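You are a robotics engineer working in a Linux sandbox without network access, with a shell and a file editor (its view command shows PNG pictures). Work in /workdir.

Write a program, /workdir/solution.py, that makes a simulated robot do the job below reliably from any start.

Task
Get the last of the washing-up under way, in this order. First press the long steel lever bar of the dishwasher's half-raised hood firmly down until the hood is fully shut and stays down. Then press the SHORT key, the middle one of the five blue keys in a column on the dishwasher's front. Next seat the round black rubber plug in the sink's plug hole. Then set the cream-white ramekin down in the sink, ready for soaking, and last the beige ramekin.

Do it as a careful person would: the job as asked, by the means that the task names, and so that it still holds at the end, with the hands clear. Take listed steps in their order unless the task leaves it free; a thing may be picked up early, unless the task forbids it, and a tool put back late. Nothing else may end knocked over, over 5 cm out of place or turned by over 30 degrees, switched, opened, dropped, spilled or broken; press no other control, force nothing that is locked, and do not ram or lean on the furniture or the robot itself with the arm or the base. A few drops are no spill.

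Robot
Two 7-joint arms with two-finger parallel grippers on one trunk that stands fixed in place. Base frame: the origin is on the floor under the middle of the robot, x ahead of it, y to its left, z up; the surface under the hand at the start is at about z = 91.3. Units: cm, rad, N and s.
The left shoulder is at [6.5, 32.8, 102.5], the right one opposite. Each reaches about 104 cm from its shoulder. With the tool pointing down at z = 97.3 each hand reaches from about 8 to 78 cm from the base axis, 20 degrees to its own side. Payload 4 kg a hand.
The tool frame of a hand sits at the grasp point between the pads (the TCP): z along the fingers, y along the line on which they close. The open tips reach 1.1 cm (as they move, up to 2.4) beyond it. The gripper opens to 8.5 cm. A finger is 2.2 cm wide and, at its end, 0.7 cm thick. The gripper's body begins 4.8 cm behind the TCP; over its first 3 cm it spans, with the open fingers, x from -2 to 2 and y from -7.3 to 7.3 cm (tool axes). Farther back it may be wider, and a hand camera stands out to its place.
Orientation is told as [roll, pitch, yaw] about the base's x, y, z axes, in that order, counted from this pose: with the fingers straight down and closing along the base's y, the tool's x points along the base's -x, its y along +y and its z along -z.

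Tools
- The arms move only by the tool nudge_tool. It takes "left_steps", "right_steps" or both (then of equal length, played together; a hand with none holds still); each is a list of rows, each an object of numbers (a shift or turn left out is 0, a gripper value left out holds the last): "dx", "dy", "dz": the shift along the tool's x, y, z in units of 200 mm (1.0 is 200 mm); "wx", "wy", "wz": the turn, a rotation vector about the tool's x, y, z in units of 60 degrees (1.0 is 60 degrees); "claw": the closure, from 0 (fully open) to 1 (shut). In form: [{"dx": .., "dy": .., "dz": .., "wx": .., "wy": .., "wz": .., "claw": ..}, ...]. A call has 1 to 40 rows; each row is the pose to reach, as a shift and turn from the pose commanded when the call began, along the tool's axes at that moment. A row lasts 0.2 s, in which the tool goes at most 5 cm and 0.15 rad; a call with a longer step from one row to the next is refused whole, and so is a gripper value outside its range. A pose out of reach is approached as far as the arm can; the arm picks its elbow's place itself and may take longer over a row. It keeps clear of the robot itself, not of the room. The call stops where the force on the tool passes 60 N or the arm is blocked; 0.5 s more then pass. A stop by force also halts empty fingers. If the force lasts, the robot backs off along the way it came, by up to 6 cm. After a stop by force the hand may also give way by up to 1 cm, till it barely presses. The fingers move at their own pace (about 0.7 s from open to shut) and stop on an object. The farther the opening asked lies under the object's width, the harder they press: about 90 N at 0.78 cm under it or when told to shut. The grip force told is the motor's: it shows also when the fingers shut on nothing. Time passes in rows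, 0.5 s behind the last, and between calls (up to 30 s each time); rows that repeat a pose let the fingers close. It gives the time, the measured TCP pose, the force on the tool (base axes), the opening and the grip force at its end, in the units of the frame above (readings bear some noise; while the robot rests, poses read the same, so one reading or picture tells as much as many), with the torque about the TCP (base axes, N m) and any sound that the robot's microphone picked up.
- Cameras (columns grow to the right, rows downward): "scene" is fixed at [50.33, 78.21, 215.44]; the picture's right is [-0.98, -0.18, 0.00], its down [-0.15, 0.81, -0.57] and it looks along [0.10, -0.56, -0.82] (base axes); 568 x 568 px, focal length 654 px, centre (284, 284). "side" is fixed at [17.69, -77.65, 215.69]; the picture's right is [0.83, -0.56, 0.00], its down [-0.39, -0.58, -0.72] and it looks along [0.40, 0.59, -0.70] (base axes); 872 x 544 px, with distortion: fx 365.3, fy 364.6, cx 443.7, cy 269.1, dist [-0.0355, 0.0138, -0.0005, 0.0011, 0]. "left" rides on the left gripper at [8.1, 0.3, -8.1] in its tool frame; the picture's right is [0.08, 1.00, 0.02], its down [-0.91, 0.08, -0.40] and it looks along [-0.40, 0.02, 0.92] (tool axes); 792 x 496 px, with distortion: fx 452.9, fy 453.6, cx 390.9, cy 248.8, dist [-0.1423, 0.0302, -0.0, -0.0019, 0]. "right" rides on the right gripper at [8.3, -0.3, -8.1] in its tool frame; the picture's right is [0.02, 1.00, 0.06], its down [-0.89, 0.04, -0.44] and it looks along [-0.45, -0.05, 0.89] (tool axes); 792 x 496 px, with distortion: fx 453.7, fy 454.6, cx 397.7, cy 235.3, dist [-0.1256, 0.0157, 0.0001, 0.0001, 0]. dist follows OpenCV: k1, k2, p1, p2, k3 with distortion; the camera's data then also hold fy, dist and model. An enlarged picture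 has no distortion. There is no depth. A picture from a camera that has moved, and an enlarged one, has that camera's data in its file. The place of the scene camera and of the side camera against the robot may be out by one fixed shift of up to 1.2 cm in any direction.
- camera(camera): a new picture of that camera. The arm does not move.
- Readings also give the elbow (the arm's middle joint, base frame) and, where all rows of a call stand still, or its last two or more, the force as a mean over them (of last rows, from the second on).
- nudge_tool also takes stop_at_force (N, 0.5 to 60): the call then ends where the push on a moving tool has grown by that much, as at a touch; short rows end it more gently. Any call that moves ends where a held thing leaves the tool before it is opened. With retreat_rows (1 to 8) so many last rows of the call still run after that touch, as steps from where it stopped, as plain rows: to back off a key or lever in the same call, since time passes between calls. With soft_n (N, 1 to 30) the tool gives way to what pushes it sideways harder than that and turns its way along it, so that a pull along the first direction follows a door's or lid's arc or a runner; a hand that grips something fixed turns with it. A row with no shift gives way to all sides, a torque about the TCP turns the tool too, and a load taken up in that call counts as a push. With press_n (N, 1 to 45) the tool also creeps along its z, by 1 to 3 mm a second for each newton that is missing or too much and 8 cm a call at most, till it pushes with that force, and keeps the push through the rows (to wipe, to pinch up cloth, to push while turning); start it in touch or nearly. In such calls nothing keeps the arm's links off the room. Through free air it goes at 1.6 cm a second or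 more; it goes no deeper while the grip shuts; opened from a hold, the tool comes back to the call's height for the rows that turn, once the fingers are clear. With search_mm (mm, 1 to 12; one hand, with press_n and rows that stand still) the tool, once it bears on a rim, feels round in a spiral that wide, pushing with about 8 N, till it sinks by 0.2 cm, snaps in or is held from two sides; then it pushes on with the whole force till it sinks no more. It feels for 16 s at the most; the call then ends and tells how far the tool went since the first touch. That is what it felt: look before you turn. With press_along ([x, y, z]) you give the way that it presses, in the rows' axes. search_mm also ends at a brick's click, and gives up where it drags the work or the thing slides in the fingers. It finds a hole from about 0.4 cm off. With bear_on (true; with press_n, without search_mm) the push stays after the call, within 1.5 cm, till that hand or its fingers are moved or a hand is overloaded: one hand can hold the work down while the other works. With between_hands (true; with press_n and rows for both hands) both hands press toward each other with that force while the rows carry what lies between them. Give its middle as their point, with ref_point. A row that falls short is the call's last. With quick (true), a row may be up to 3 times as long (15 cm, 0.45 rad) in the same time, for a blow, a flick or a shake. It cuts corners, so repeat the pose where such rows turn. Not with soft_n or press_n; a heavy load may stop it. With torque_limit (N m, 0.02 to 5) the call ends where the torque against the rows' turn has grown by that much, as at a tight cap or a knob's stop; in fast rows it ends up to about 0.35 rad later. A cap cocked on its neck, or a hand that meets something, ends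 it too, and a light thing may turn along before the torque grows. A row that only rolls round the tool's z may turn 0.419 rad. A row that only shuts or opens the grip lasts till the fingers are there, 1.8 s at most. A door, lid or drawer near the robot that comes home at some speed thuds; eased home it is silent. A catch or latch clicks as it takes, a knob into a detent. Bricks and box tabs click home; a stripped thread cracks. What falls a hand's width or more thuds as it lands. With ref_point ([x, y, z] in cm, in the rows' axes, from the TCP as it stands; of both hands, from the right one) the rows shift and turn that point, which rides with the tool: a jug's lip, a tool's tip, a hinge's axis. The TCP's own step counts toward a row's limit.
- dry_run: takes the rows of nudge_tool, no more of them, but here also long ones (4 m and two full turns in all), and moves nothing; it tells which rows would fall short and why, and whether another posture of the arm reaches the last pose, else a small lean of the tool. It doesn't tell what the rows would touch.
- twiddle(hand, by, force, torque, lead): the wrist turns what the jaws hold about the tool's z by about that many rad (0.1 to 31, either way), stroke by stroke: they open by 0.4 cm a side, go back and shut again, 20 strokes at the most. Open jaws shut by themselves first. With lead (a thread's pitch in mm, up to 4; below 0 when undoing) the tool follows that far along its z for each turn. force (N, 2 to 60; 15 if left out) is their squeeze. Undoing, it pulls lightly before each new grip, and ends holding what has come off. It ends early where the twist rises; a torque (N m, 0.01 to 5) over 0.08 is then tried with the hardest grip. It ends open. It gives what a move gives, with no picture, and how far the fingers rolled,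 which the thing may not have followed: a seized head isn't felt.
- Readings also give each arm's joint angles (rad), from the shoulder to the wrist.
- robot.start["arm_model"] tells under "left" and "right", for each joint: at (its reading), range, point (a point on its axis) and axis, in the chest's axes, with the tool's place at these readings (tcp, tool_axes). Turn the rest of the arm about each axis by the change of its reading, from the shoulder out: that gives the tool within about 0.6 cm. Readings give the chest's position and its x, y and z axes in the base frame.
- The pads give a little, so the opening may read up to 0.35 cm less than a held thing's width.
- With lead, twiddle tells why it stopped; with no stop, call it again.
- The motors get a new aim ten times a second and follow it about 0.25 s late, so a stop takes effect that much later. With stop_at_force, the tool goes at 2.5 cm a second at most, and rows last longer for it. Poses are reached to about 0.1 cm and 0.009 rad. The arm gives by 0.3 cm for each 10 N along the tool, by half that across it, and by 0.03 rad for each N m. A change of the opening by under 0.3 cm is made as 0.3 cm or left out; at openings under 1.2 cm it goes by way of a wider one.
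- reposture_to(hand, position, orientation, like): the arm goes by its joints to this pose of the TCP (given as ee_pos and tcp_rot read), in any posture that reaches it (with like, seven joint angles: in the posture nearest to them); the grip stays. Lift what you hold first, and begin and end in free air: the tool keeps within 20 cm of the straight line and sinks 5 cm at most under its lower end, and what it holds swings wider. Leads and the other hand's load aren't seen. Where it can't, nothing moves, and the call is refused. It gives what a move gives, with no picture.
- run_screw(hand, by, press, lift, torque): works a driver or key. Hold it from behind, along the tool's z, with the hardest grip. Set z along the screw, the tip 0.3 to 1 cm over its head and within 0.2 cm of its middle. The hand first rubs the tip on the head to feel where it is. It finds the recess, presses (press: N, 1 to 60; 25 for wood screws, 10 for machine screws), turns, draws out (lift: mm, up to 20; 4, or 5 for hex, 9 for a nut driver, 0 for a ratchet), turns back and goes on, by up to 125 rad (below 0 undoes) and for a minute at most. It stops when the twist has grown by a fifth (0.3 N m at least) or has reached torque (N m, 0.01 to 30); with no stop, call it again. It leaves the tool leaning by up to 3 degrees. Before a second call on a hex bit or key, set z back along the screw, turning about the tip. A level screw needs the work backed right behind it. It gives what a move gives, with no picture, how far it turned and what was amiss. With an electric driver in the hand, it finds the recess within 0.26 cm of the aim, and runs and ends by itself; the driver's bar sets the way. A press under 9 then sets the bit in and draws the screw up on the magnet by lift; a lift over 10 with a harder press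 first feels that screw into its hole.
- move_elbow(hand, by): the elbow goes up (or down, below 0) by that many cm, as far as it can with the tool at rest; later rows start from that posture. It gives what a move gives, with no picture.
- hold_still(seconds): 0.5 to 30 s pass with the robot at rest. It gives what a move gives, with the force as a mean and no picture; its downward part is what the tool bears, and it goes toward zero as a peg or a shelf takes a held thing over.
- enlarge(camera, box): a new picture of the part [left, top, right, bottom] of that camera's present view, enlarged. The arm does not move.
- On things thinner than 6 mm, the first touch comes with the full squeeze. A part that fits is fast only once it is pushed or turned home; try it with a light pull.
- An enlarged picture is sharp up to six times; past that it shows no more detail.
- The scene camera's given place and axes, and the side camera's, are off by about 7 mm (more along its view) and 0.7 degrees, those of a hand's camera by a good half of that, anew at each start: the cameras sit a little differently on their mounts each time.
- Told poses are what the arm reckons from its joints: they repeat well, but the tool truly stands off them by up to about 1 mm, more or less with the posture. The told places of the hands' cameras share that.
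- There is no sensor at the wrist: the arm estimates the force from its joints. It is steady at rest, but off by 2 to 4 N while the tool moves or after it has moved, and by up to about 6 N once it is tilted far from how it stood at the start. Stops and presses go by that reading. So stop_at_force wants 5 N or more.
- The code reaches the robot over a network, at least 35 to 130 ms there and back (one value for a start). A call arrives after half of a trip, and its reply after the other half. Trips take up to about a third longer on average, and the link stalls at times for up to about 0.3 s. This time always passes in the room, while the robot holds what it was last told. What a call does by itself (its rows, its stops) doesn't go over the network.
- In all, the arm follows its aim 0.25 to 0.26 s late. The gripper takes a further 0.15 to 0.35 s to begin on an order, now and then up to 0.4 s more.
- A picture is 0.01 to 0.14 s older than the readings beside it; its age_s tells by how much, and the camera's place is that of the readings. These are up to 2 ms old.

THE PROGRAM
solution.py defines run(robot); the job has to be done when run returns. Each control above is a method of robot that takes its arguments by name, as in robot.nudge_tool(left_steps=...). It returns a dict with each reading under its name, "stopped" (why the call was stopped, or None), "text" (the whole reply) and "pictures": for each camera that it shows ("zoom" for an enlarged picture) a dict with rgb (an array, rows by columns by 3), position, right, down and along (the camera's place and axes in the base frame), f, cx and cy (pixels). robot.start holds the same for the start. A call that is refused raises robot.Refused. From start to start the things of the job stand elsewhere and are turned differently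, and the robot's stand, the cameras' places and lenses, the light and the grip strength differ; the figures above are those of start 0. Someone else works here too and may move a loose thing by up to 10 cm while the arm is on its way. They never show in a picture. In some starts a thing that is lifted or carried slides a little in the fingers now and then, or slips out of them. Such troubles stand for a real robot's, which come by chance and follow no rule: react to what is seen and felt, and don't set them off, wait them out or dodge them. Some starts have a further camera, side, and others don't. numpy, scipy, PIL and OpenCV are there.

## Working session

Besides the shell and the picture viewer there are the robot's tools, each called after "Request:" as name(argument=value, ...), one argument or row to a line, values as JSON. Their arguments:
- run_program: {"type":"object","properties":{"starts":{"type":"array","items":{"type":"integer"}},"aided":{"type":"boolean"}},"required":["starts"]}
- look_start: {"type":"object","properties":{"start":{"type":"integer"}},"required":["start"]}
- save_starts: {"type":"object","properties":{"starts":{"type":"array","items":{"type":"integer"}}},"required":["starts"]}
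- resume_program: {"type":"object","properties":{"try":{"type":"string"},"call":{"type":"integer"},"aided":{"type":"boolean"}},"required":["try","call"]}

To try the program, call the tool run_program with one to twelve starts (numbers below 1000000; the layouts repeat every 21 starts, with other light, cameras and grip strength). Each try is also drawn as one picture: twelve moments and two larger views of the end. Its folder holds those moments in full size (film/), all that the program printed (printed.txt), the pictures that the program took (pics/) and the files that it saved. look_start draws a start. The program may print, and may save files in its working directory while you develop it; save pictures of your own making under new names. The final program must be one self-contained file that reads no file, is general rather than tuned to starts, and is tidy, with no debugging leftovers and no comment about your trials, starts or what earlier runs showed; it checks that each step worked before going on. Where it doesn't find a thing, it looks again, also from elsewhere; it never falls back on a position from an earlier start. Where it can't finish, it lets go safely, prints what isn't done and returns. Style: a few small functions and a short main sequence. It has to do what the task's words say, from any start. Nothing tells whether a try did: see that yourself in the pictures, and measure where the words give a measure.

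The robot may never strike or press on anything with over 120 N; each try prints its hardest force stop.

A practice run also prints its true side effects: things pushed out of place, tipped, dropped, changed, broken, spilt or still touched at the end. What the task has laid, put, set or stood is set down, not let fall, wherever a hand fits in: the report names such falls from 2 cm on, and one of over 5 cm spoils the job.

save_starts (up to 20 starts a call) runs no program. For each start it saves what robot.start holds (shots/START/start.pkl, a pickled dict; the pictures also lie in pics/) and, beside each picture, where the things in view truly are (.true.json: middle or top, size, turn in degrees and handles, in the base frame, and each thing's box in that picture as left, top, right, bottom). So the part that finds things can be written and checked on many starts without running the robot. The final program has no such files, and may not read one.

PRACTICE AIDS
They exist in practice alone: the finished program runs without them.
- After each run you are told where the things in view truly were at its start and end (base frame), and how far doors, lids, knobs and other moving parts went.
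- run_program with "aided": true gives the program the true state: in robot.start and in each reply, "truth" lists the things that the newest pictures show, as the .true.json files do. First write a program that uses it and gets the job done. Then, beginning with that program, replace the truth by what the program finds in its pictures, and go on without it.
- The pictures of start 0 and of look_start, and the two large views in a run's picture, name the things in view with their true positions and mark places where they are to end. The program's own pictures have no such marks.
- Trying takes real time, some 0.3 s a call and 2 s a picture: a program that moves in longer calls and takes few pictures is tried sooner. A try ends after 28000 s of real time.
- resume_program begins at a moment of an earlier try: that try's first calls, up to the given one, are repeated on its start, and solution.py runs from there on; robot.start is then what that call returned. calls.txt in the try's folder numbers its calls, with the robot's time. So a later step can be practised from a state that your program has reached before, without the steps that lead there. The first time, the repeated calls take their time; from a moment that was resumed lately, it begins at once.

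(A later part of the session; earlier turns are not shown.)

```bash
cd /workdir && cat dev/main.py
```

```text
"""Shut the dishwasher's hood, press its SHORT key, plug the sink and set two ramekins in it.

Places are in cm in the room frame: the base frame, turned about z so that x points at the wall.
"""
import copy
from collections import namedtuple
from itertools import combinations, product

import cv2
import numpy as np
from numpy.linalg import norm
from scipy import ndimage, optimize, signal
from scipy.spatial.transform import Rotation as Rot

AHEAD, LEFT, UP = np.eye(3)
TOOL_DOWN = np.diag([-1.0, 1.0, -1.0])
SHUT_TIPS = 2.3  # how far the shut fingers reach beyond the TCP
HAND_OVER_COUNTER = 21.5  # roughly, before the arms move
WRIST = 31.0  # how far the wrist lies behind the TCP
HAND_CORNERS = np.array([(10.5, 0, -8), (0, 7.3, -6), (0, -7.3, -6)])  # camera and knuckles, tool axes
MOUNT_PLAY = np.array([0.35, 0.35, 0.6, 0.006, 0.006, 0.006])  # of a hand camera, cm and rad
ELBOW_OUT = [1.4, -1.65, 2.45, 2.2, -1.1, 0.5, 1.7]  # left arm, hand level
ELBOW_UP = [0.0, 0.2, 0.0, 1.5, 0.0, 1.1, 0.0]  # right arm, reaching down

BASIN = np.array([19.0, 22.0])  # half the room that the basin leaves round the plug hole
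WRIST_LANE = np.array([-4.0, -12.0])  # from the plug hole: clear of rim, cloth and spout
SEATS = list(product(range(-6, 11, 2), range(-12, 11, 2), [0]))  # for a ramekin, from the plug hole
LAY_BYS = [(25, -22, 0), (25.5, -18, 0), (22, -27, 0), (16, -28, 0), (8, -29, 0)]  # on the counter, likewise
CLEAR, FAINT = 0.62, 0.45  # how much of a round outline shows

# edge: height of its round outline; hold: height of the grip; depth: of the grip, beyond the TCP;
# claw: closure that clears it; widths: of a good grip; slack: how far from its goal it may stand
Thing = namedtuple("Thing", "name edge hold depth claw widths slack")
PLUG = Thing("plug", 0.3, 2.3, 1.6, 0.5, (1.4, 2.9), 0.45)
WHITE = Thing("cream-white ramekin", 3.0, 2.45, 0.0, 0.0, (5.5, 8.0), 3.0)
BEIGE = WHITE._replace(name="beige ramekin")
Sight = namedtuple("Sight", "thing score centre radius eye")


class Trouble(Exception):
    """A step cannot be done."""


# ---------------------------------------------------------------- geometry

def unit(v):
    return v / norm(v, axis=-1, keepdims=True)


def aim(heading, tilt, roll=180):
    """Tool axes, in degrees: tilted from straight down towards a heading; at roll 180 the camera is on top."""
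    return Rot.from_euler("zyz", [roll, -tilt, heading], degrees=True).as_matrix() @ TOOL_DOWN


def level_grid(centre, reach, step):
    ticks = np.arange(-round(reach / step), round(reach / step) + 1) * step
    x, y = np.meshgrid(ticks, ticks)
    return centre + np.stack([x, y, 0 * x], -1)


def polar_grid(reach, step):
    grid = level_grid(0, reach, step)
    return norm(grid, axis=-1), np.arctan2(grid[..., 1], grid[..., 0])


def level_ring(radius, count):
    turn = np.arange(count) * 2 * np.pi / count
    return radius * np.stack([np.cos(turn), np.sin(turn), 0 * turn], -1)


def meet(eyes, rays):
    """The point nearest to some rays, and how far the worst of them misses it."""
    across = np.array([np.eye(3) - np.outer(ray, ray) for ray in rays])
    point = np.linalg.lstsq(across.sum(0), np.einsum("nij,nj->i", across, eyes), rcond=None)[0]
    return point, max(norm(a @ (point - eye)) for a, eye in zip(across, eyes))


# ---------------------------------------------------------------- cameras and arms

class View:
    """A picture with its camera's model."""

    def __init__(self, picture, room):
        self.rgb = np.asarray(picture["rgb"], np.float32)
        self.grey = self.rgb.mean(axis=2)
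        self.rgb = self.rgb / np.median((self.rgb + 1) / (self.grey[..., None] + 1), axis=(0, 1))
        self.eye = room @ picture["position"]
        self.axes = np.array([picture["right"], picture["down"], picture["along"]]) @ room.T
        self.focal = np.array([picture["f"], picture.get("fy", picture["f"])])
        self.centre = np.array([picture["cx"], picture["cy"]])
        self.dist = np.array(picture.get("dist", np.zeros(5)), float)

    def remounted(self, mount):
        """This view, with the camera shifted and turned on its bracket."""
        view = copy.copy(self)
        view.eye = self.eye + mount[:3] @ self.axes
        view.axes = Rot.from_rotvec(mount[3:]).as_matrix() @ self.axes
        return view

    def pixels(self, points):
        local = (points - self.eye) @ self.axes.T
        x, y = (local[..., i] / np.maximum(local[..., 2], 0.01) for i in (0, 1))
        k1, k2, p1, p2 = self.dist[:4]
        r2 = x * x + y * y
        gain = 1 + k1 * r2 + k2 * r2 * r2 + 2 * (p1 * y + p2 * x)
        bent = np.stack([x * gain + p2 * r2, y * gain + p1 * r2], -1)
        return np.where(r2[..., None] < 2.5, bent * self.focal + self.centre, -9)

    def rays(self, pixels):
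        flat = ((np.asarray(pixels, float) - self.centre) / self.focal).reshape(-1, 1, 2)
        flat = cv2.undistortPoints(flat, np.eye(3), self.dist)[:, 0]
        return unit(np.c_[flat, np.ones(len(flat))] @ self.axes).squeeze()

    def sample(self, image, points):
        """The image at a grid of points, NaN where they are out of view."""
        where = self.pixels(points).astype(np.float32)
        return cv2.remap(image, where, None, cv2.INTER_LINEAR, borderValue=(np.nan,) * 3)


class Hand:
    """One arm with its gripper and camera."""

    def __init__(self, robot, side, room):
        self.robot, self.side, self.room = robot, side, room
        self.shoulder = room @ (6.5, 32.8 if side == "left" else -32.8, 102.5)
        self.mount = np.zeros(6)
        self.read(robot.start)

    def read(self, reply):
        self.pos = self.room @ reply[self.side + "_ee_pos"]
        self.rot = self.room @ Rot.from_euler("xyz", reply[self.side + "_tcp_rot"]).as_matrix() @ TOOL_DOWN
        self.width = reply[self.side + "_grip_width"]
        self.squeeze = reply[self.side + "_gripper_force"]
        return reply

    def play(self, rows, **options):
        return self.read(self.robot.nudge_tool(**{self.side + "_steps": rows}, **options))

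    def move(self, pos, rot=None, step=3.5, **options):
        """Go straight to a pose, by step cm a row."""
        shift = self.rot.T @ (pos - self.pos)
        turn = np.zeros(3) if rot is None else Rot.from_matrix(self.rot.T @ rot).as_rotvec()
        count = min(40, int(max(norm(shift) / step, norm(turn) / 0.12)) + 1)
        whole = np.r_[shift / 20, turn / np.radians(60)]
        keys = ("dx", "dy", "dz", "wx", "wy", "wz")
        return self.play([dict(zip(keys, (whole * (k + 1) / count).tolist())) for k in range(count)], **options)

    def back_off(self, by):
        self.move(self.pos - by * self.rot[:, 2], step=1.5)

    def grip(self, claw):
        self.play([{"claw": claw}] * 2)

    def let_go(self):
        """Set down whatever is in the hand and draw back from it."""
        if self.squeeze > 10 and self.width > 0.2:
            self.move(self.pos - 45 * UP, stop_at_force=8)
            self.grip(0.0)
            self.back_off(6)

    def reposture(self, pos, rot, like):
        angles = Rot.from_matrix(self.room.T @ rot @ TOOL_DOWN).as_euler("xyz")
        try:
            self.read(self.robot.reposture_to(hand=self.side, position=(self.room.T @ pos).tolist(),
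                                              orientation=angles.tolist(), like=like))
        except self.robot.Refused:
            self.move(pos, rot, stop_at_force=20)

    def raise_elbow(self):
        self.read(self.robot.move_elbow(hand=self.side, by=30))

    def look(self):
        self.read(self.robot.hold_still(seconds=0.5))
        return View(self.robot.camera(camera=self.side)["pictures"][self.side], self.room).remounted(self.mount)

    def tour(self, origin, poses):
        """Yield a view from each of some poses (offset from the origin, tool axes)."""
        for offset, rot in poses:
            self.move(origin + offset, rot)
            yield self.look()


# ---------------------------------------------------------------- seeing

def room_axes(pictures):
    """The turn from the base frame to the room frame, voted by the level edges in the pictures."""
    yaws = np.radians(np.arange(-90, 0, 0.1))
    votes = np.zeros_like(yaws)
    for picture in pictures.values():
        view = View(picture, np.eye(3))
        lines = cv2.createLineSegmentDetector().detect(view.grey.astype(np.uint8))[0][:, 0]
        normal = np.cross(view.rays(lines[:, :2]), view.rays(lines[:, 2:]))
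        weight = norm(normal[:, :2], axis=1) * (abs(unit(normal)[:, 2]) > 0.05)
        askew = np.sin(2 * (yaws[:, None] - np.arctan2(normal[:, 1], normal[:, 0])))
        votes += np.exp(-(askew / 0.06) ** 2) @ weight
    return Rot.from_euler("z", -yaws[votes.argmax()]).as_matrix()


def middle_key(view):
    """The pixel of the middle one of five blue keys with white outlines, or None."""
    red, blue = view.rgb[..., 0], view.rgb[..., 2]
    is_blue = blue > 1.35 * red + 8
    for margin in (0, 8, -8, 20, 35):
        light = (red > cv2.GaussianBlur(red, None, 3) + margin).astype(np.uint8)
        keys = []
        for outline in cv2.findContours(light, cv2.RETR_LIST, cv2.CHAIN_APPROX_SIMPLE)[0]:
            area = cv2.contourArea(outline, oriented=True)
            centre, sides, _ = cv2.minAreaRect(outline)
            x, y, w, h = cv2.boundingRect(outline)
            oblong = area > max(150, 0.6 * np.prod(sides)) and 1.3 < max(sides) / min(sides) < 3.5
            if oblong and is_blue[y:y + h, x:x + w].mean() > 0.4:
                keys.append([*centre, max(sides)])
        keys = np.reshape(keys, (-1, 3))
        for key in keys:
            column = keys[(abs(keys[:, 2] / key[2] - 1) < 0.25) & (norm(keys - key, axis=1) < 3.3 * key[2])]
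            if len(column) == 5 and norm(column.mean(0) - key) < 0.25 * key[2]:
                return key[:2]
    return None


def plug_hole(view, near):
    """The pixel of the plug hole's star of six dark slots, or None."""
    for reach, step in ((35, 0.25), (5, 0.05)):
        grid = level_grid(near, reach, step)
        grey = np.minimum(np.nan_to_num(view.sample(view.grey, grid)) + 12, 255)
        dark = np.clip(1 - grey / cv2.medianBlur(grey.astype(np.uint8), int(6.5 / step) | 1), 0, 0.5)
        radius, angle = polar_grid(2.4, step)
        slots = (radius > 0.8) & (radius < 2.3)
        star = abs(signal.fftconvolve(dark, slots * np.exp(6j * angle) / slots.sum(), "same"))
        if star.max() < 0.07:
            return None
        near = grid.reshape(-1, 3)[star.argmax()]
    return view.pixels(near)


def fix(name, views, finder, enough=None):
    """Place a fixed mark from the views that show it; gives also how the camera sits on its bracket."""
    seen = []
    for view in views:
        pixel = finder(view)
        if pixel is not None:
            seen.append((view, pixel))
        if len(seen) == enough:
            break
    if len(seen) < 2:
        raise Trouble(f"the {name} was not found")

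    def misses(x):
        moved = [(view.remounted(x[3:] * MOUNT_PLAY), pixel) for view, pixel in seen]
        gaps = [np.cross(view.rays(pixel), x[:3] - view.eye) for view, pixel in moved]
        return np.r_[np.ravel(gaps) / 0.05, x[3:]]

    rough = meet([view.eye for view, _ in seen], [view.rays(pixel) for view, pixel in seen])[0]
    best = optimize.least_squares(misses, np.r_[rough, np.zeros(6)], loss="soft_l1", f_scale=2).x
    return best[:3], best[3:] * MOUNT_PLAY


def lever_bar(views, near, reach):
    """The axis of a level bar whose two edges show in all the views, within reach (x, z) of near; or None."""
    x, z, radius = np.meshgrid(near[0] + np.arange(-reach[0], reach[0], 0.1),
                               near[2] + np.arange(-reach[1], reach[1], 0.1), np.arange(1.0, 1.5, 0.07))
    pitch, sideways = np.meshgrid(np.radians(np.arange(-85, 85, 0.1)), np.linspace(-0.3, 0.35, 120))
    score = 0
    for view in views:
        fan = view.eye + np.stack([np.cos(pitch), sideways, np.sin(pitch)], -1)
        slope = abs(np.nan_to_num(ndimage.gaussian_filter(view.sample(view.grey, fan), 2, order=(0, 1))))
        edges = np.log((slope / (slope + 1)).mean(axis=0) + 0.02)
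        sight = (x - view.eye[0]) + 1j * (z - view.eye[2])
        for side in (-1, 1):
            score = score + np.interp(np.angle(sight) + side * radius / abs(sight), pitch[0], edges)
    if np.exp(score.max() / (2 * len(views))) < 0.5:
        return None
    return np.array([x.flat[score.argmax()], near[1], z.flat[score.argmax()]])


def thing_by_colour(view, centre, radius, shaded):
    """What a circle's colours make it; in the basin's shade a ramekin is no lighter than the steel."""
    rings = view.sample(view.rgb, centre + np.multiply.outer([0.8, 1.25], level_ring(radius, 60)))
    if np.isnan(rings).mean() > 0.25:
        return None
    colour = np.nanmedian(rings[0], axis=0)
    lightness = colour.mean() / np.sqrt(np.nanmedian(rings[1]) * np.median(view.grey) + 1)
    if lightness > 0.45 and colour[0] > 1.21 * colour[2]:
        return BEIGE
    return WHITE if lightness > (0.55 if shaded else 0.9) else PLUG


def round_things(view, near, reach, sizes, shaded=False):
    """What shows as a circle with one of these radii on the level of near, clearest first."""
    step = 0.08 if reach < 15 else 0.13
    grid = level_grid(near, reach + 4, step)
    dy, dx = np.gradient(cv2.GaussianBlur(view.sample(np.log(view.grey + 10), grid), None, 0.1 / step), step)
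    slope = np.nan_to_num(dx + 1j * dy)
    edges = slope ** 2 / (abs(slope) ** 2 + 0.04)
    radius, angle = polar_grid(4.6, step)
    rings = [np.exp(-((radius - size) / 0.2) ** 2 - 2j * angle).astype(np.complex64) for size in sizes]
    scores = np.array([signal.fftconvolve(edges, ring / abs(ring).sum(), "same").real for ring in rings])
    best = scores.max(axis=0)
    peaks = (best == ndimage.maximum_filter(best, int(4 / step))) & (best > FAINT)
    sights = [Sight(thing_by_colour(view, centre, size, shaded), score, centre, size, view.eye)
              for score, centre, size in zip(best[peaks], grid[peaks], sizes[scores.argmax(axis=0)[peaks]])]
    return sorted((s for s in sights if s.thing), key=lambda s: -s.score)


def spot(view, thing, near, reach, shaded):
    """Where a thing stands on the surface through near, or None; only right at near will a faint outline do."""
    for sight in round_things(view, near + thing.edge * UP, reach, np.arange(3.2, 4.0, 0.1), shaded):
        place = sight.centre - thing.edge * UP
        if sight.thing is thing and (sight.score > CLEAR or norm(place - near) < 2):
            return place
    return None


def counter_things(views, near):
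    """The counter's height and the places of the things on it that show in two of the views, or None."""
    for lift in (3, -3, 9):
        sights = [s for view in views for s in round_things(view, near + lift * UP, 33, np.arange(2.9, 4.15, 0.1))
                  if s.score > CLEAR]
        feet = []
        for a, b in sorted(combinations(sights, 2), key=lambda pair: pair[0].score * pair[1].score):
< truncated lines 322-340 >
...   key = fix("SHORT key", hand.tour(hand.shoulder, poses), middle_key, enough=2)[0]
    rounds = [(24, aim(5, 75, -10)), (14, aim(0, 80, 70)), (14, aim(5, 55, -40)), (14, aim(5, 85, -90)),
              (26, aim(5, 80, -90))]
    key, hand.mount = fix("SHORT key", hand.tour(key, [(-far * rot[:, 2], rot) for far, rot in rounds]), middle_key)
    return key


def press_bar_down(hand, bar, rot):
    """Take the bar and push it down along its arc; true if it came to a hard stop."""
    hand.move(bar - 8 * rot[:, 2], rot)
    hand.move(bar - 0.5 * rot[:, 2], stop_at_force=15)
    hand.grip(1.0)
    way, home = -UP, False
    for _ in range(14):
        if home or not 1.5 < hand.width < 4:
            break
        before = hand.pos
        stopped = hand.move(before + 10 * way, step=0.3, soft_n=8, stop_at_force=45)["stopped"]
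        home = bool(stopped) and norm(hand.pos - before) < 1
        way = unit(hand.pos - before + 0.5 * way)
    home = home and hand.width > 1.5
    hand.grip(0.0)
    return home


def shut_hood(hand, key):
    hand.reposture(key + (-30, 12, 25), aim(15, 80, -90), ELBOW_OUT)
    bar = None
    for side in (12, 22):
        if bar is None:
            poses = [((-29, side, z), aim(20, tilt, -90)) for z, tilt in ((58, 108), (73, 100), (86, 90))]
            bar = lever_bar(list(hand.tour(key, poses)), key + (-13, 8, 78), (10, 32))
    for _ in range(3):
        if bar is None:
            raise Trouble("the hood's bar was not found")
        home = press_bar_down(hand, bar, aim(20, np.interp(bar[2] - key[2], (40, 80), (55, 82)), -90))
        left_at = hand.pos + 0.5 * hand.rot[:, 2]
        hand.back_off(10)
        poses = [((-12, 0, 14), aim(15, 55, -90)), ((-14, 0, 0), aim(15, 70, -90))]
        bar = lever_bar(list(hand.tour(left_at, poses)), left_at + (-3, 0, 8), (7, 14))
        if home and bar is not None and abs(bar[2] - left_at[2]) < 1.5:
            return
    raise Trouble("the hood does not stay shut")


def press_key(hand, key):
    rot = aim(5, 85, -90)
    touch = key - SHUT_TIPS * rot[:, 2]
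    hand.move(key + (-26, 8, 25), aim(10, 70, -90))
    for _ in range(3):
        hand.reposture(key + (-20, 4, 10), aim(10, 75, -90), ELBOW_OUT)
        hand.grip(1.0)
        hand.move(touch - 3 * AHEAD, rot)
        hand.move(touch - 1.5 * AHEAD, rot, stop_at_force=10)
        on_target = norm((hand.pos - touch)[1:]) < 0.4
        pushes = (hand.move(touch + 2.5 * AHEAD, step=0.12, stop_at_force=force) for force in (22, 32, 45))
        clicked = on_target and any("click" in str(push.get("heard")) for push in pushes)
        hand.back_off(6)
        hand.move(key + (-22, 6, 10), aim(10, 70, -90))
        if clicked:
            return
    raise Trouble("the SHORT key did not click")


# ---------------------------------------------------------------- the sink

def survey(hand):
    """Find the plug hole and how the camera sits; gives also some views of the counter."""
    start = hand.pos
    poses = [(offset, aim(25, 0, 0)) for offset in ((0, 0, 0), (10, -3, 0), (10, -13, 0), (6, 7, 0))]
    near = start + (20, 15, -50)
    rough = fix("plug hole", hand.tour(start, poses), lambda view: plug_hole(view, near), enough=2)[0]
    above = np.r_[rough[:2], start[2]]
    views = list(hand.tour(above, [((-6, -12, -10), aim(10, 5, 0)), ((8, -24, -3), aim(0, 25, 0)),
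                                   ((-9, -25, 1), aim(0, 10, 0)), ((-21, -23, 3), aim(20, 2, 0))]))
    poses = [((-12, -20, 4), aim(30, 25)), ((-6, -10, -10), aim(50, 46)), ((-3, -8, -10), aim(65, 10)),
             ((0, -2, rough[2] + 18 - start[2]), aim(70, 28))]
    hand.reposture(above + poses[0][0], poses[0][1], ELBOW_UP)
    views += hand.tour(above, poses)
    hole, hand.mount = fix("plug hole", views, lambda view: plug_hole(view, rough))
    return hole, [view.remounted(hand.mount) for view in views[1:5]]


class Sink:
    """The plug hole, the counter's height and where the loose things were last seen."""

    def __init__(self, hand):
        self.hand, self.goals = hand, {}
        height = hand.pos[2]
        self.hole, views = survey(hand)
        self.above = np.r_[self.hole[:2], height]
        self.counter = height - HAND_OVER_COUNTER
        near = self.on_counter((3, -25, 0))
        found = counter_things(views, near) or counter_things(views + list(self.look_round()), near)
        if not found:
            raise Trouble("neither the plug nor a ramekin was found")
        self.counter, self.places = found
        for thing in (PLUG, WHITE, BEIGE):
            if thing not in self.places:
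                self.search(thing)
        self.feel_counter()

    def feel_counter(self):
        """Take the counter's exact height by a light touch on a free spot."""
        hand, rot = self.hand, aim(12, 30)
        tip = rot @ (-1.1, 0, SHUT_TIPS)
        self.travel(self.lay_by(None) - tip + 9 * UP, rot)
        self.glance(self.places)
        touch = self.lay_by(None) - tip
        hand.move(touch + 5 * UP, step=2)
        hand.grip(1.0)
        hand.move(touch + 1.5 * UP, stop_at_force=8)
        touched = hand.move(touch - 2 * UP, step=0.1, stop_at_force=6)["stopped"]
        felt = (hand.pos + tip)[2]
        if touched and abs(felt - self.counter) < 1.4:
            self.counter = felt
            self.places = {thing: place if self.in_basin(place) else np.r_[place[:2], felt]
                           for thing, place in self.places.items()}
        hand.move(hand.pos + 6 * UP, step=1.5)
        hand.grip(0.0)

    def on_counter(self, offset):
        return np.r_[self.hole[:2], self.counter] + offset

    def lay_by(self, thing):
        """A spot on the counter that the other things leave free."""
        return max(self.on_counter(LAY_BYS), key=lambda place: min(10, self.clearance(thing, [place])))

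    def in_basin(self, point):
        return point[2] < self.counter - 3

    def behind_basin(self, point):
        """Whether a place is among the tap and the pipes."""
        offset = point - self.hole
        return offset[0] > 26.5 or offset[0] > 21 and offset[1] > -17

    def clearance(self, thing, points):
        """How far the other things stand from some points."""
        return min((norm(point - place) for other, place in self.places.items() if other is not thing
                    for point in points), default=99)

    def cramp(self, place, rot):
        """How badly the hand fits into the basin at this pose."""
        offset = place - self.hole
        beyond = abs(offset + HAND_CORNERS @ rot.T)[:, :2] - BASIN
        astray = (offset - WRIST * rot[:, 2])[:2] - WRIST_LANE
        return norm(astray) + 3 * max(0, -astray.min()) + 5 * max(0, beyond.max())

    def approach(self, thing):
        """The heading and tilt from which to take a thing."""
        place = self.places[thing]
        offset = place - self.hole
        if self.behind_basin(place):
            return np.degrees(np.arctan2(offset[1] + 21.5, 29)), np.interp(offset[1], (-21, -16), (58, 76))

        def crowding(heading):
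            finger = 5 * aim(heading, 0)[:, 1]
            return 20 * max(0, 6 - self.clearance(thing, [place + finger, place - finger]))

        if self.in_basin(place):
            options = product(range(-10, 101, 10), range(-15, 31, 5))
            return min(options, key=lambda o: self.cramp(place, aim(*o)) + crowding(o[0]))
        tilt = np.clip(norm((place - self.hand.shoulder)[:2]) - 33, 0, 32)
        return min((12, 35, -15, 60, -40, 85), key=crowding), tilt

    def goal(self, thing, heading, tilt):
        """Where to set a thing down, and with which heading; from a flat grip it first goes to a lay-by."""
        if tilt > 40:
            return self.lay_by(thing), heading
        if thing is PLUG:
            return self.hole, 70
        return min(product(self.hole + SEATS, range(20, 81, 10)),
                   key=lambda o: self.cramp(o[0], aim(o[1], tilt)) + 20 * max(0, 10.5 - self.clearance(thing, [o[0]])))

    def way_up(self, pos, rot):
        """The pose, if any is needed, that lifts the hand out of the basin or over what stands on the counter."""
        if pos[2] > self.counter + 7:
            return []
        over = self.hole[:2] + WRIST_LANE + WRIST * rot[:2, 2] if self.in_basin(pos) else pos[:2]
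        return [(np.r_[over, self.counter + 8], rot)]

    def route(self, pos, rot):
        hand = self.hand
        close = norm((pos - hand.pos)[:2]) < 4 and np.trace(hand.rot.T @ rot) > 2.8
        if close or self.in_basin(pos) and self.in_basin(hand.pos):
            return [(pos, rot)]
        return self.way_up(hand.pos, hand.rot) + self.way_up(pos, rot) + [(pos, rot)]

    def travel(self, pos, rot, thing=None):
        """Go to a pose with the elbow high; false if the thing in hand is lost on the way."""
        hand = self.hand
        for point, axes in self.route(pos, rot):
            far = norm(point - hand.pos) > 8
            wary = {"stop_at_force": 20} if thing is None and point[2] < self.counter + 7 else {}
            hand.move(point, axes, step=2.5, **wary)
            if thing and not self.holds(thing):
                return False
            if far:
                hand.raise_elbow()
        return True

    def holds(self, thing):
        return thing.widths[0] < self.hand.width < thing.widths[1]

    def look_round(self):
        """Yield views of the counter and into the basin."""
        for offset, rot in [((2, -24, 0), aim(10, 35)), ((10, -22, -4), aim(10, 55)), ((-16, -24, 4), aim(20, 15)),
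                            ((0, -6, -8), aim(60, 28)), ((10, -30, 2), aim(0, 40)), ((-5, -13, -6), aim(10, 5))]:
            self.travel(self.above + offset, rot)
            yield self.hand.look()

    def search(self, thing):
        for view in self.look_round():
            for near, reach in ((self.on_counter((3, -8, 0)), 36), (self.hole, 22)):
                place = spot(view, thing, near, reach, self.in_basin(near))
                if place is None or thing is not PLUG and norm(place - self.hole) < 2:
                    continue
                if self.in_basin(place) == all(abs(place - self.hole)[:2] < BASIN):
                    self.places[thing] = place
                    return
        raise Trouble(f"the {thing.name} was not found")

    def glance(self, things):
        """Look for some things round where they last were; gives those that show."""
        view = self.hand.look()
        seen = {thing: spot(view, thing, self.places[thing], 12, self.in_basin(self.places[thing])) for thing in things}
        seen = {thing: place for thing, place in seen.items() if place is not None}
        self.places.update(seen)
        return seen

    def hover(self, thing):
        """Stand off a thing till it shows where it is expected; gives the hand's heading and tilt."""
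        for _ in range(6):
            expected, angles = self.places[thing], self.approach(thing)
            rot = aim(*angles)
            self.travel(expected + 3 * UP - 10 * rot[:, 2], rot)
            if thing not in self.glance([other for other in self.places if norm(self.places[other] - expected) < 20]):
                self.search(thing)
            elif norm(self.places[thing] - expected) < 1.5:
                return angles
        raise Trouble(f"the {thing.name} does not show from close by")

    def take(self, thing, rot):
        """Grip a thing and lift it; true if it is in the hand."""
        hand, place = self.hand, self.places[thing]
        duck = 0.25 if rot[2, 2] > -0.35 else 0  # nearly level fingers pass under the tap
        hold = place + (thing.hold - duck) * UP - thing.depth * rot[:, 2]
        hand.grip(thing.claw)
        hand.move(hold - 5 * rot[:, 2], rot, step=2)
        self.glance([thing])
        if norm(self.places[thing] - place) > 1:
            return False
        hand.move(hold, rot, step=0.35, stop_at_force=9)
        if norm(hand.pos - hold) > 0.6:
            return False
        hand.grip(1.0)
        if self.holds(thing):
            hand.move(hand.pos + 5 * (UP if rot[2, 2] < -0.7 else -rot[:, 2]), step=0.8)
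        return self.holds(thing)

    def set_down(self, thing, place, rot):
        """Carry the thing in hand to a place and lower it till it stands; true if it got there."""
        hand = self.hand
        hold = place + thing.hold * UP - thing.depth * rot[:, 2]
        if not self.in_basin(place):
            hand.move(hold + 1.5 * UP, rot, step=1)
        elif not self.travel(hold + 3.5 * UP, rot, thing):
            return False
        hand.move(hold - 1.5 * UP, rot, step=0.15, stop_at_force=7)
        if thing is PLUG and self.in_basin(place):
            hand.move(hand.pos - 1.5 * UP, step=0.1, stop_at_force=22)
        return self.holds(thing)

    def put_in(self, thing):
        """Bring a thing to its place in the basin, and see that it is there."""
        for _ in range(10):
            heading, tilt = self.hover(thing)
            if thing in self.goals and norm(self.places[thing] - self.goals[thing]) < thing.slack:
                return
            lost = False
            if self.take(thing, aim(heading, tilt)):
                place, heading = self.goal(thing, heading, tilt)
                lost = not self.set_down(thing, place, aim(heading, tilt))
                self.places[thing] = place
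                if self.in_basin(place) and not lost:
                    self.goals[thing] = place
            self.hand.grip(thing.claw)
            self.hand.back_off(6)
            if lost:
                self.search(thing)
        raise Trouble(f"the {thing.name} could not be set in its place")

    def leave(self):
        """Lift the hand clear, look back into the basin and put right what has been shifted."""
        for _ in range(3):
            self.travel(self.above + (-3, -9, -3), aim(50, 22))
            shifted = [thing for thing, place in self.glance(self.goals).items()
                       if norm(place - self.goals[thing]) > thing.slack + 0.6]
            if not shifted:
                break
            self.put_in(shifted[0])
        self.travel(self.above + (-10, -18, 0), aim(30, 20))


def run(robot):
    to_do = ["shut the hood", "press the SHORT key", "seat the plug",
             "set the cream-white ramekin in the sink", "set the beige ramekin in the sink", "check the sink"]
    room = room_axes(robot.start["pictures"])
    left, right = Hand(robot, "left", room), Hand(robot, "right", room)
    try:
        key = find_key(left)
        for step in (shut_hood, press_key):
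            step(left, key)
            to_do.pop(0)
        sink = Sink(right)
        for thing in (PLUG, WHITE, BEIGE):
            sink.put_in(thing)
            to_do.pop(0)
        sink.leave()
    except (Trouble, robot.Refused) as trouble:
        print(f"Stopped: {trouble}. Not done: {'; '.join(to_do)}.")
        left.let_go()
        right.let_go()
```

```bash
cd /workdir && cat dev/harness.py; cat lg.py; cat sm.py; cat ed.py; ls; ls runs 2>/dev/null | tail -30
```

```text
# ---- development wrapper
np.set_printoptions(precision=2,suppress=True,linewidth=250)
def _log(*a): print(*a,file=open('log.txt','a'))
def _short(x):
    if isinstance(x,Thing):return x.name
    if isinstance(x,Sight):return '%s %.2f %s r%.1f'%(x.thing and x.thing.name,x.score,x.centre,x.radius)
    if isinstance(x,dict):return {_short(k):_short(v) for k,v in x.items()}
    if isinstance(x,(list,tuple)):return '('+', '.join(str(_short(y)) for y in x)+')'
    if isinstance(x,float):return '%.2f'%x
    return str(x)
def _wrap(f):
    def g(*a,**k):
        r=f(*a,**k);_log('>>',f.__name__,*[_short(x) for x in a if isinstance(x,(str,Thing))],'->',_short(r));return r
    return g
for _n in 'fix lever_bar round_things counter_things press_bar_down middle_key plug_hole'.split():globals()[_n]=_wrap(globals()[_n])
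for _n in 'search hover take set_down goal glance'.split():setattr(Sink,_n,_wrap(getattr(Sink,_n)))
_tbc=thing_by_colour
def thing_by_colour(view,centre,radius,shaded):
    r=_tbc(view,centre,radius,shaded);g=np.nanmedian(view.sample(view.rgb, centre + np.multiply.outer([0.8, 1.25], level_ring(radius, 60))),axis=1)
    _log('  colour',r and r.name,shaded,centre,'r%.1f in %.0f out %.0f med %.0f r/b %.2f'%(radius,g[0].mean(),g[1].mean(),np.median(view.grey),g[0,0]/g[0,2]));return r
class _Robot:
    def __init__(s,r):s.r=r;s.start=r.start;s.Refused=r.Refused;s.room=room_axes(r.start['pictures']);s.n=0;_log('room',s.room[0].tolist())
    def __getattr__(s,n):
        def f(**k):
            r=getattr(s.r,n)(**k);h=k.get('hand') or ('left' if 'left_steps' in k else 'right');s.n+=1
            if n not in('hold_still','camera'):
                ex={a[:50]:str(b)[:90] for a,b in r.items() if not a.startswith(('left_','right_','chest','stop','left joints','right joints')) and a not in('text','pictures','truth','clock') and not(n=='move_elbow' and 'out of reach' in a)}
                _log(s.n,n[:6],h[0],r['clock'],s.room@r[h+'_ee_pos'],'F',(s.room@r[h+'_ft_force']).round(),'w',r[h+'_grip_width'],'q',np.round(r[h+'_joint angles'],1),'el',(s.room@r[h+'_elbow']).round(),'STOP '+r['stopped'][11:90] if r['stopped'] else '',ex or '')
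            elif n=='camera':_log(s.n,'camera')
            return r
        return f
_run=run
def run(robot):_run(_Robot(robot))
# print a run's log with places relative to the true plug hole
import sys,re,ast,glob,numpy as np
from tr import truth
def lines(d):
    L=open(d+'/log.txt').read().splitlines();r=ast.literal_eval(L[0][5:]);R=np.array([r,[-r[1],r[0],0],[0,0,1]]);o=R@truth(int(d.split('start')[-1].split('_')[0]))['hole']
    def f(m):
        x=np.array(m.group(2).split(),float)
        return m.group(0) if len(x)!=3 or m.group(1)=='F ' else m.group(1)+('[%.0f %.0f %.0f]' if m.group(1)=='l ' else '[%.2f %.2f %.2f]')%tuple(x-o)
    return [re.sub(' +',' ',re.sub(r'(..)\[([-\d. ]+)\]',f,l)) for l in L[1:]]
if __name__=='__main__':print('\n'.join(lines(sorted(glob.glob('runs/*'+sys.argv[1]))[-1])))
# compact summary of runs
import sys,glob,re,numpy as np
from lg import lines
for d in sorted(glob.glob('runs/'+sys.argv[1]+'*'),key=lambda d:int(d.split('start')[-1])):
    L=lines(d);out=[];last=''
    for l in L:
        if l.startswith('>> glance'):gl=l
        elif l.endswith('camera'):last=''
        elif l.startswith('>> round_things'):last+=l
        elif l.startswith('>> hover'):
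            n=l.split()[2];p=re.search(n+r"[^\[]*\[([^]]*)",gl).group(1).split();m=re.search(n+r'(?: ramekin)? ([\d.]+) \['+p[0]+' '+p[1],last)
            out.append('%s(%s @%.1f,%.1f t%.0f)'%(n[0].upper(),m.group(1)[1:],float(p[0]),float(p[1]),float(l.split()[-1][:-1])))
        elif l.startswith('>> search'):out.append('search')
        elif l.startswith(('>> take','>> set_down','>> press_bar')) and 'False' in l:out.append('**'+l.split()[1]+'FAIL')
        elif l.startswith('>> counter_things'):out.append('n%d'%l.count(':'))
        elif 'left the tool' in l:out.append('LEFT@'+l.split()[0])
        elif 'STOP' in l and 'as much as was asked' not in l:out.append('STOP@'+l.split()[0]+l.split()[2])
        elif 'reach' in l:out.append('reach@'+l.split()[0]+l.split()[2])
        if 'heard' in l:out.append(re.search("heard': '([^']*)",l).group(1)+'@'+l.split()[0])
        m=re.search(r'F \[([^]]*)\]',l)
        if m and (l.split()[2]=='r' or ' w 2.' not in l) and np.linalg.norm(np.array(m.group(1).split(),float))>8:out.append('F%s@%s'%(m.group(1),l.split()[0]))
    print(d[5:],' '.join(out),'END',re.findall(r'\[(\S+ \S+)',gl)[:1],gl.count(':'),open(d+'/printed.txt').read().strip()[:200])
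def edit(*pairs,f='/workdir/dev/main.py'):
    s=open(f).read()
    for a,b in zip(pairs[::2],pairs[1::2]):
        if isinstance(a,tuple):
            i=s.index(a[0]);j=s.index(a[1],i+1);s=s[:i]+b+s[j:]
        else:
            assert s.count(a)==1,(s.count(a),a);s=s.replace(a,b)
    open(f,'w').write(s)
circ.pkl
dev
e1.py
e2.py
e3.py
ed.py
lg.py
mont.py
pics
runs
shots
sm.py
solution.py
start0
summ.py
t20.py
t21.py
t22.py
tr.py
v
009_start49
009_start50
009_start51
009_start52
009_start53
010_start52
011_start54
011_start55
011_start56
011_start57
011_start58
011_start59
011_start60
011_start61
011_start62
011_start73
011_start74
011_start94
012_start1000
012_start1001
012_start1002
012_start1003
012_start1006
012_start1008
012_start1009
012_start1012
012_start1014
012_start1016
012_start1018
012_start1019
```

```bash
cd /workdir && python3 lg.py 012_start1018 | sed 's/ q .* el/ el/' | grep -v colour | awk '/counter_things/{p=1} p' | cut -c1-220 | head -70
```

```text
>> counter_things -> (90.76, {'beige ramekin': '[6.24 -28.41 28.86]', 'cream-white ramekin': '[-6.31 -28.05 28.86]'})
90 nudge_ r 166.8 [1.02 1.74 36.90] F [-1. -2. 0.] w 8.52 el [-26 -29 77] 
91 move_e r 167.7 [1.02 1.73 36.80] F [-1. -2. 0.] w 8.52 el [-26 -30 77] 
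92 nudge_ r 170.9 [2.23 -24.06 51.12] F [-0. 1. -1.] w 8.52 el [-41 -43 83] 
93 move_e r 171.8 [2.23 -24.04 51.10] F [-0. 1. -1.] w 8.52 el [-41 -43 83] 
95 camera
>> round_things -> (beige ramekin 0.93 [6.26 -28.58 29.16] r3.8, plug 0.70 [31.48 -13.24 29.16] r3.7)
>> search plug -> None
96 nudge_ r 176.1 [24.81 -21.96 40.29] F [-0. -0. 0.] w 8.52 el [-20 -30 74] 
97 move_e r 177.7 [24.76 -22.04 40.34] F [-0. 0. 1.] w 8.52 el [-19 -33 75] 
99 camera
>> round_things -> ()
>> round_things -> ()
>> round_things -> (plug 0.73 [31.72 -13.32 29.16] r3.7)
>> glance -> {'plug': '[31.72 -13.32 28.86]'}
100 nudge_ r 180.2 [24.87 -22.02 36.44] F [-0. -0. -0.] w 8.52 el [-18 -33 74] 
101 nudge_ r 182.2 [24.86 -22.03 36.44] F [-0. -0. 0.] w 0.0 el [-18 -33 74] 
102 nudge_ r 184.2 [24.82 -22.10 32.89] F [-1. -1. 0.] w 0.0 el [-17 -33 73] 
103 nudge_ r 188.4 [24.76 -22.14 31.56] F [-2. -0. 2.] w 0.0 el [-17 -33 73] STOP row 18 (right hand): the force on the tool changed by as much as was asked; the 
104 nudge_ r 189.8 [24.79 -22.13 37.52] F [-1. -0. 0.] w 0.0 el [-19 -33 75] 
105 nudge_ r 191.6 [24.74 -22.11 37.55] F [-1. -0. -1.] w 8.52 el [-19 -33 75] 
106 nudge_ r 194.0 [22.38 -16.01 37.01] F [-4. -2. 1.] w 8.52 el [-20 -25 72] 
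107 nudge_ r 195.6 [22.39 -15.91 34.45] F [-3. -2. 1.] w 8.52 el [-19 -23 70] 
109 camera
>> round_things -> (plug 0.58 [31.88 -13.08 29.32] r3.5, cream-white ramekin 0.45 [36.04 -18.20 29.32] r3.2)
>> glance -> {'plug': '[31.88 -13.08 29.02]'}
>> hover plug -> (15.83, 76.00)
110 nudge_ r 198.6 [22.39 -15.92 34.46] F [-3. -3. 1.] w 4.24 el [-19 -23 70] 
111 nudge_ r 199.6 [25.76 -14.79 32.57] F [-4. -2. -0.] w 4.24 el [-17 -23 68] 
113 camera
>> round_things -> (plug 0.45 [31.72 -13.16 29.32] r3.6)
>> glance -> {'plug': '[31.72 -13.16 29.02]'}
114 nudge_ r 204.7 [29.83 -13.66 31.63] F [-3. -2. -0.] w 4.24 el [-15 -22 66] STOP row 15 (right hand): the force on the tool changed by as much as was asked; the 
>> take plug -> False
115 nudge_ r 205.7 [29.82 -13.68 31.54] F [-3. -2. -0.] w 4.24 el [-15 -22 66] 
116 nudge_ r 207.3 [24.22 -15.23 33.05] F [-2. -2. -1.] w 4.24 el [-18 -23 69] 
117 nudge_ r 208.8 [22.38 -15.81 34.51] F [-2. -3. -0.] w 4.24 el [-19 -24 71] 
119 camera
>> round_things -> (plug 0.57 [31.88 -13.08 29.32] r3.5, cream-white ramekin 0.46 [36.04 -18.28 29.32] r3.2)
>> glance -> {'plug': '[31.88 -13.08 29.02]'}
>> hover plug -> (16.12, 76.00)
120 nudge_ r 211.2 [22.42 -15.83 34.48] F [-2. -3. -1.] w 4.24 el [-19 -24 70] 
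121 nudge_ r 212.2 [25.75 -14.85 32.62] F [-2. -0. -0.] w 4.24 el [-17 -23 68] 
123 camera
>> round_things -> (plug 0.46 [31.80 -13.16 29.32] r3.5)
>> glance -> {'plug': '[31.80 -13.16 29.02]'}
124 nudge_ r 217.2 [29.79 -13.71 31.58] F [-4. -3. 1.] w 4.24 el [-15 -23 66] STOP row 15 (right hand): the force on the tool changed by as much as was asked; the 
>> take plug -> False
125 nudge_ r 218.2 [29.78 -13.71 31.55] F [-4. -2. 1.] w 4.24 el [-15 -23 66] 
126 nudge_ r 219.6 [24.21 -15.29 33.08] F [-2. -1. -1.] w 4.24 el [-17 -23 69] 
127 nudge_ r 221.1 [22.53 -15.84 34.40] F [-2. -2. -1.] w 4.24 el [-19 -24 71] 
129 camera
>> round_things -> (plug 0.56 [31.88 -13.08 29.32] r3.5, cream-white ramekin 0.45 [36.04 -18.20 29.32] r3.2)
>> glance -> {'plug': '[31.88 -13.08 29.02]'}
>> hover plug -> (16.12, 76.00)
130 nudge_ r 223.5 [22.56 -15.87 34.38] F [-2. -2. -0.] w 4.24 el [-19 -24 71] 
131 nudge_ r 224.5 [25.76 -14.84 32.74] F [-2. -2. 0.] w 4.24 el [-16 -23 68] 
133 camera
>> round_things -> (plug 0.47 [31.64 -13.24 29.32] r3.6)
>> glance -> {'plug': '[31.64 -13.24 29.02]'}
134 nudge_ r 229.5 [29.78 -13.80 31.56] F [-4. -2. 0.] w 4.24 el [-15 -23 66] STOP row 15 (right hand): the force on the tool changed by as much as was asked; the 
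>> take plug -> False
135 nudge_ r 230.5 [29.77 -13.72 31.64] F [-4. -3. -0.] w 4.24 el [-15 -23 66] 
136 nudge_ r 231.9 [24.15 -15.28 33.16] F [-2. -2. 0.] w 4.24 el [-17 -23 69] 
137 nudge_ r 233.4 [22.35 -15.92 34.41] F [-2. -3. -0.] w 4.24 el [-19 -24 71] 
139 camera
>> round_things -> (plug 0.60 [31.88 -13.16 29.32] r3.5, cream-white ramekin 0.46 [36.04 -18.20 29.32] r3.2)
>> glance -> {'plug': '[31.88 -13.16 29.02]'}
>> hover plug -> (15.97, 76.00)
140 nudge_ r 235.8 [22.37 -15.91 34.37] F [-2. -2. -0.] w 4.24 el [-19 -24 70] 
```

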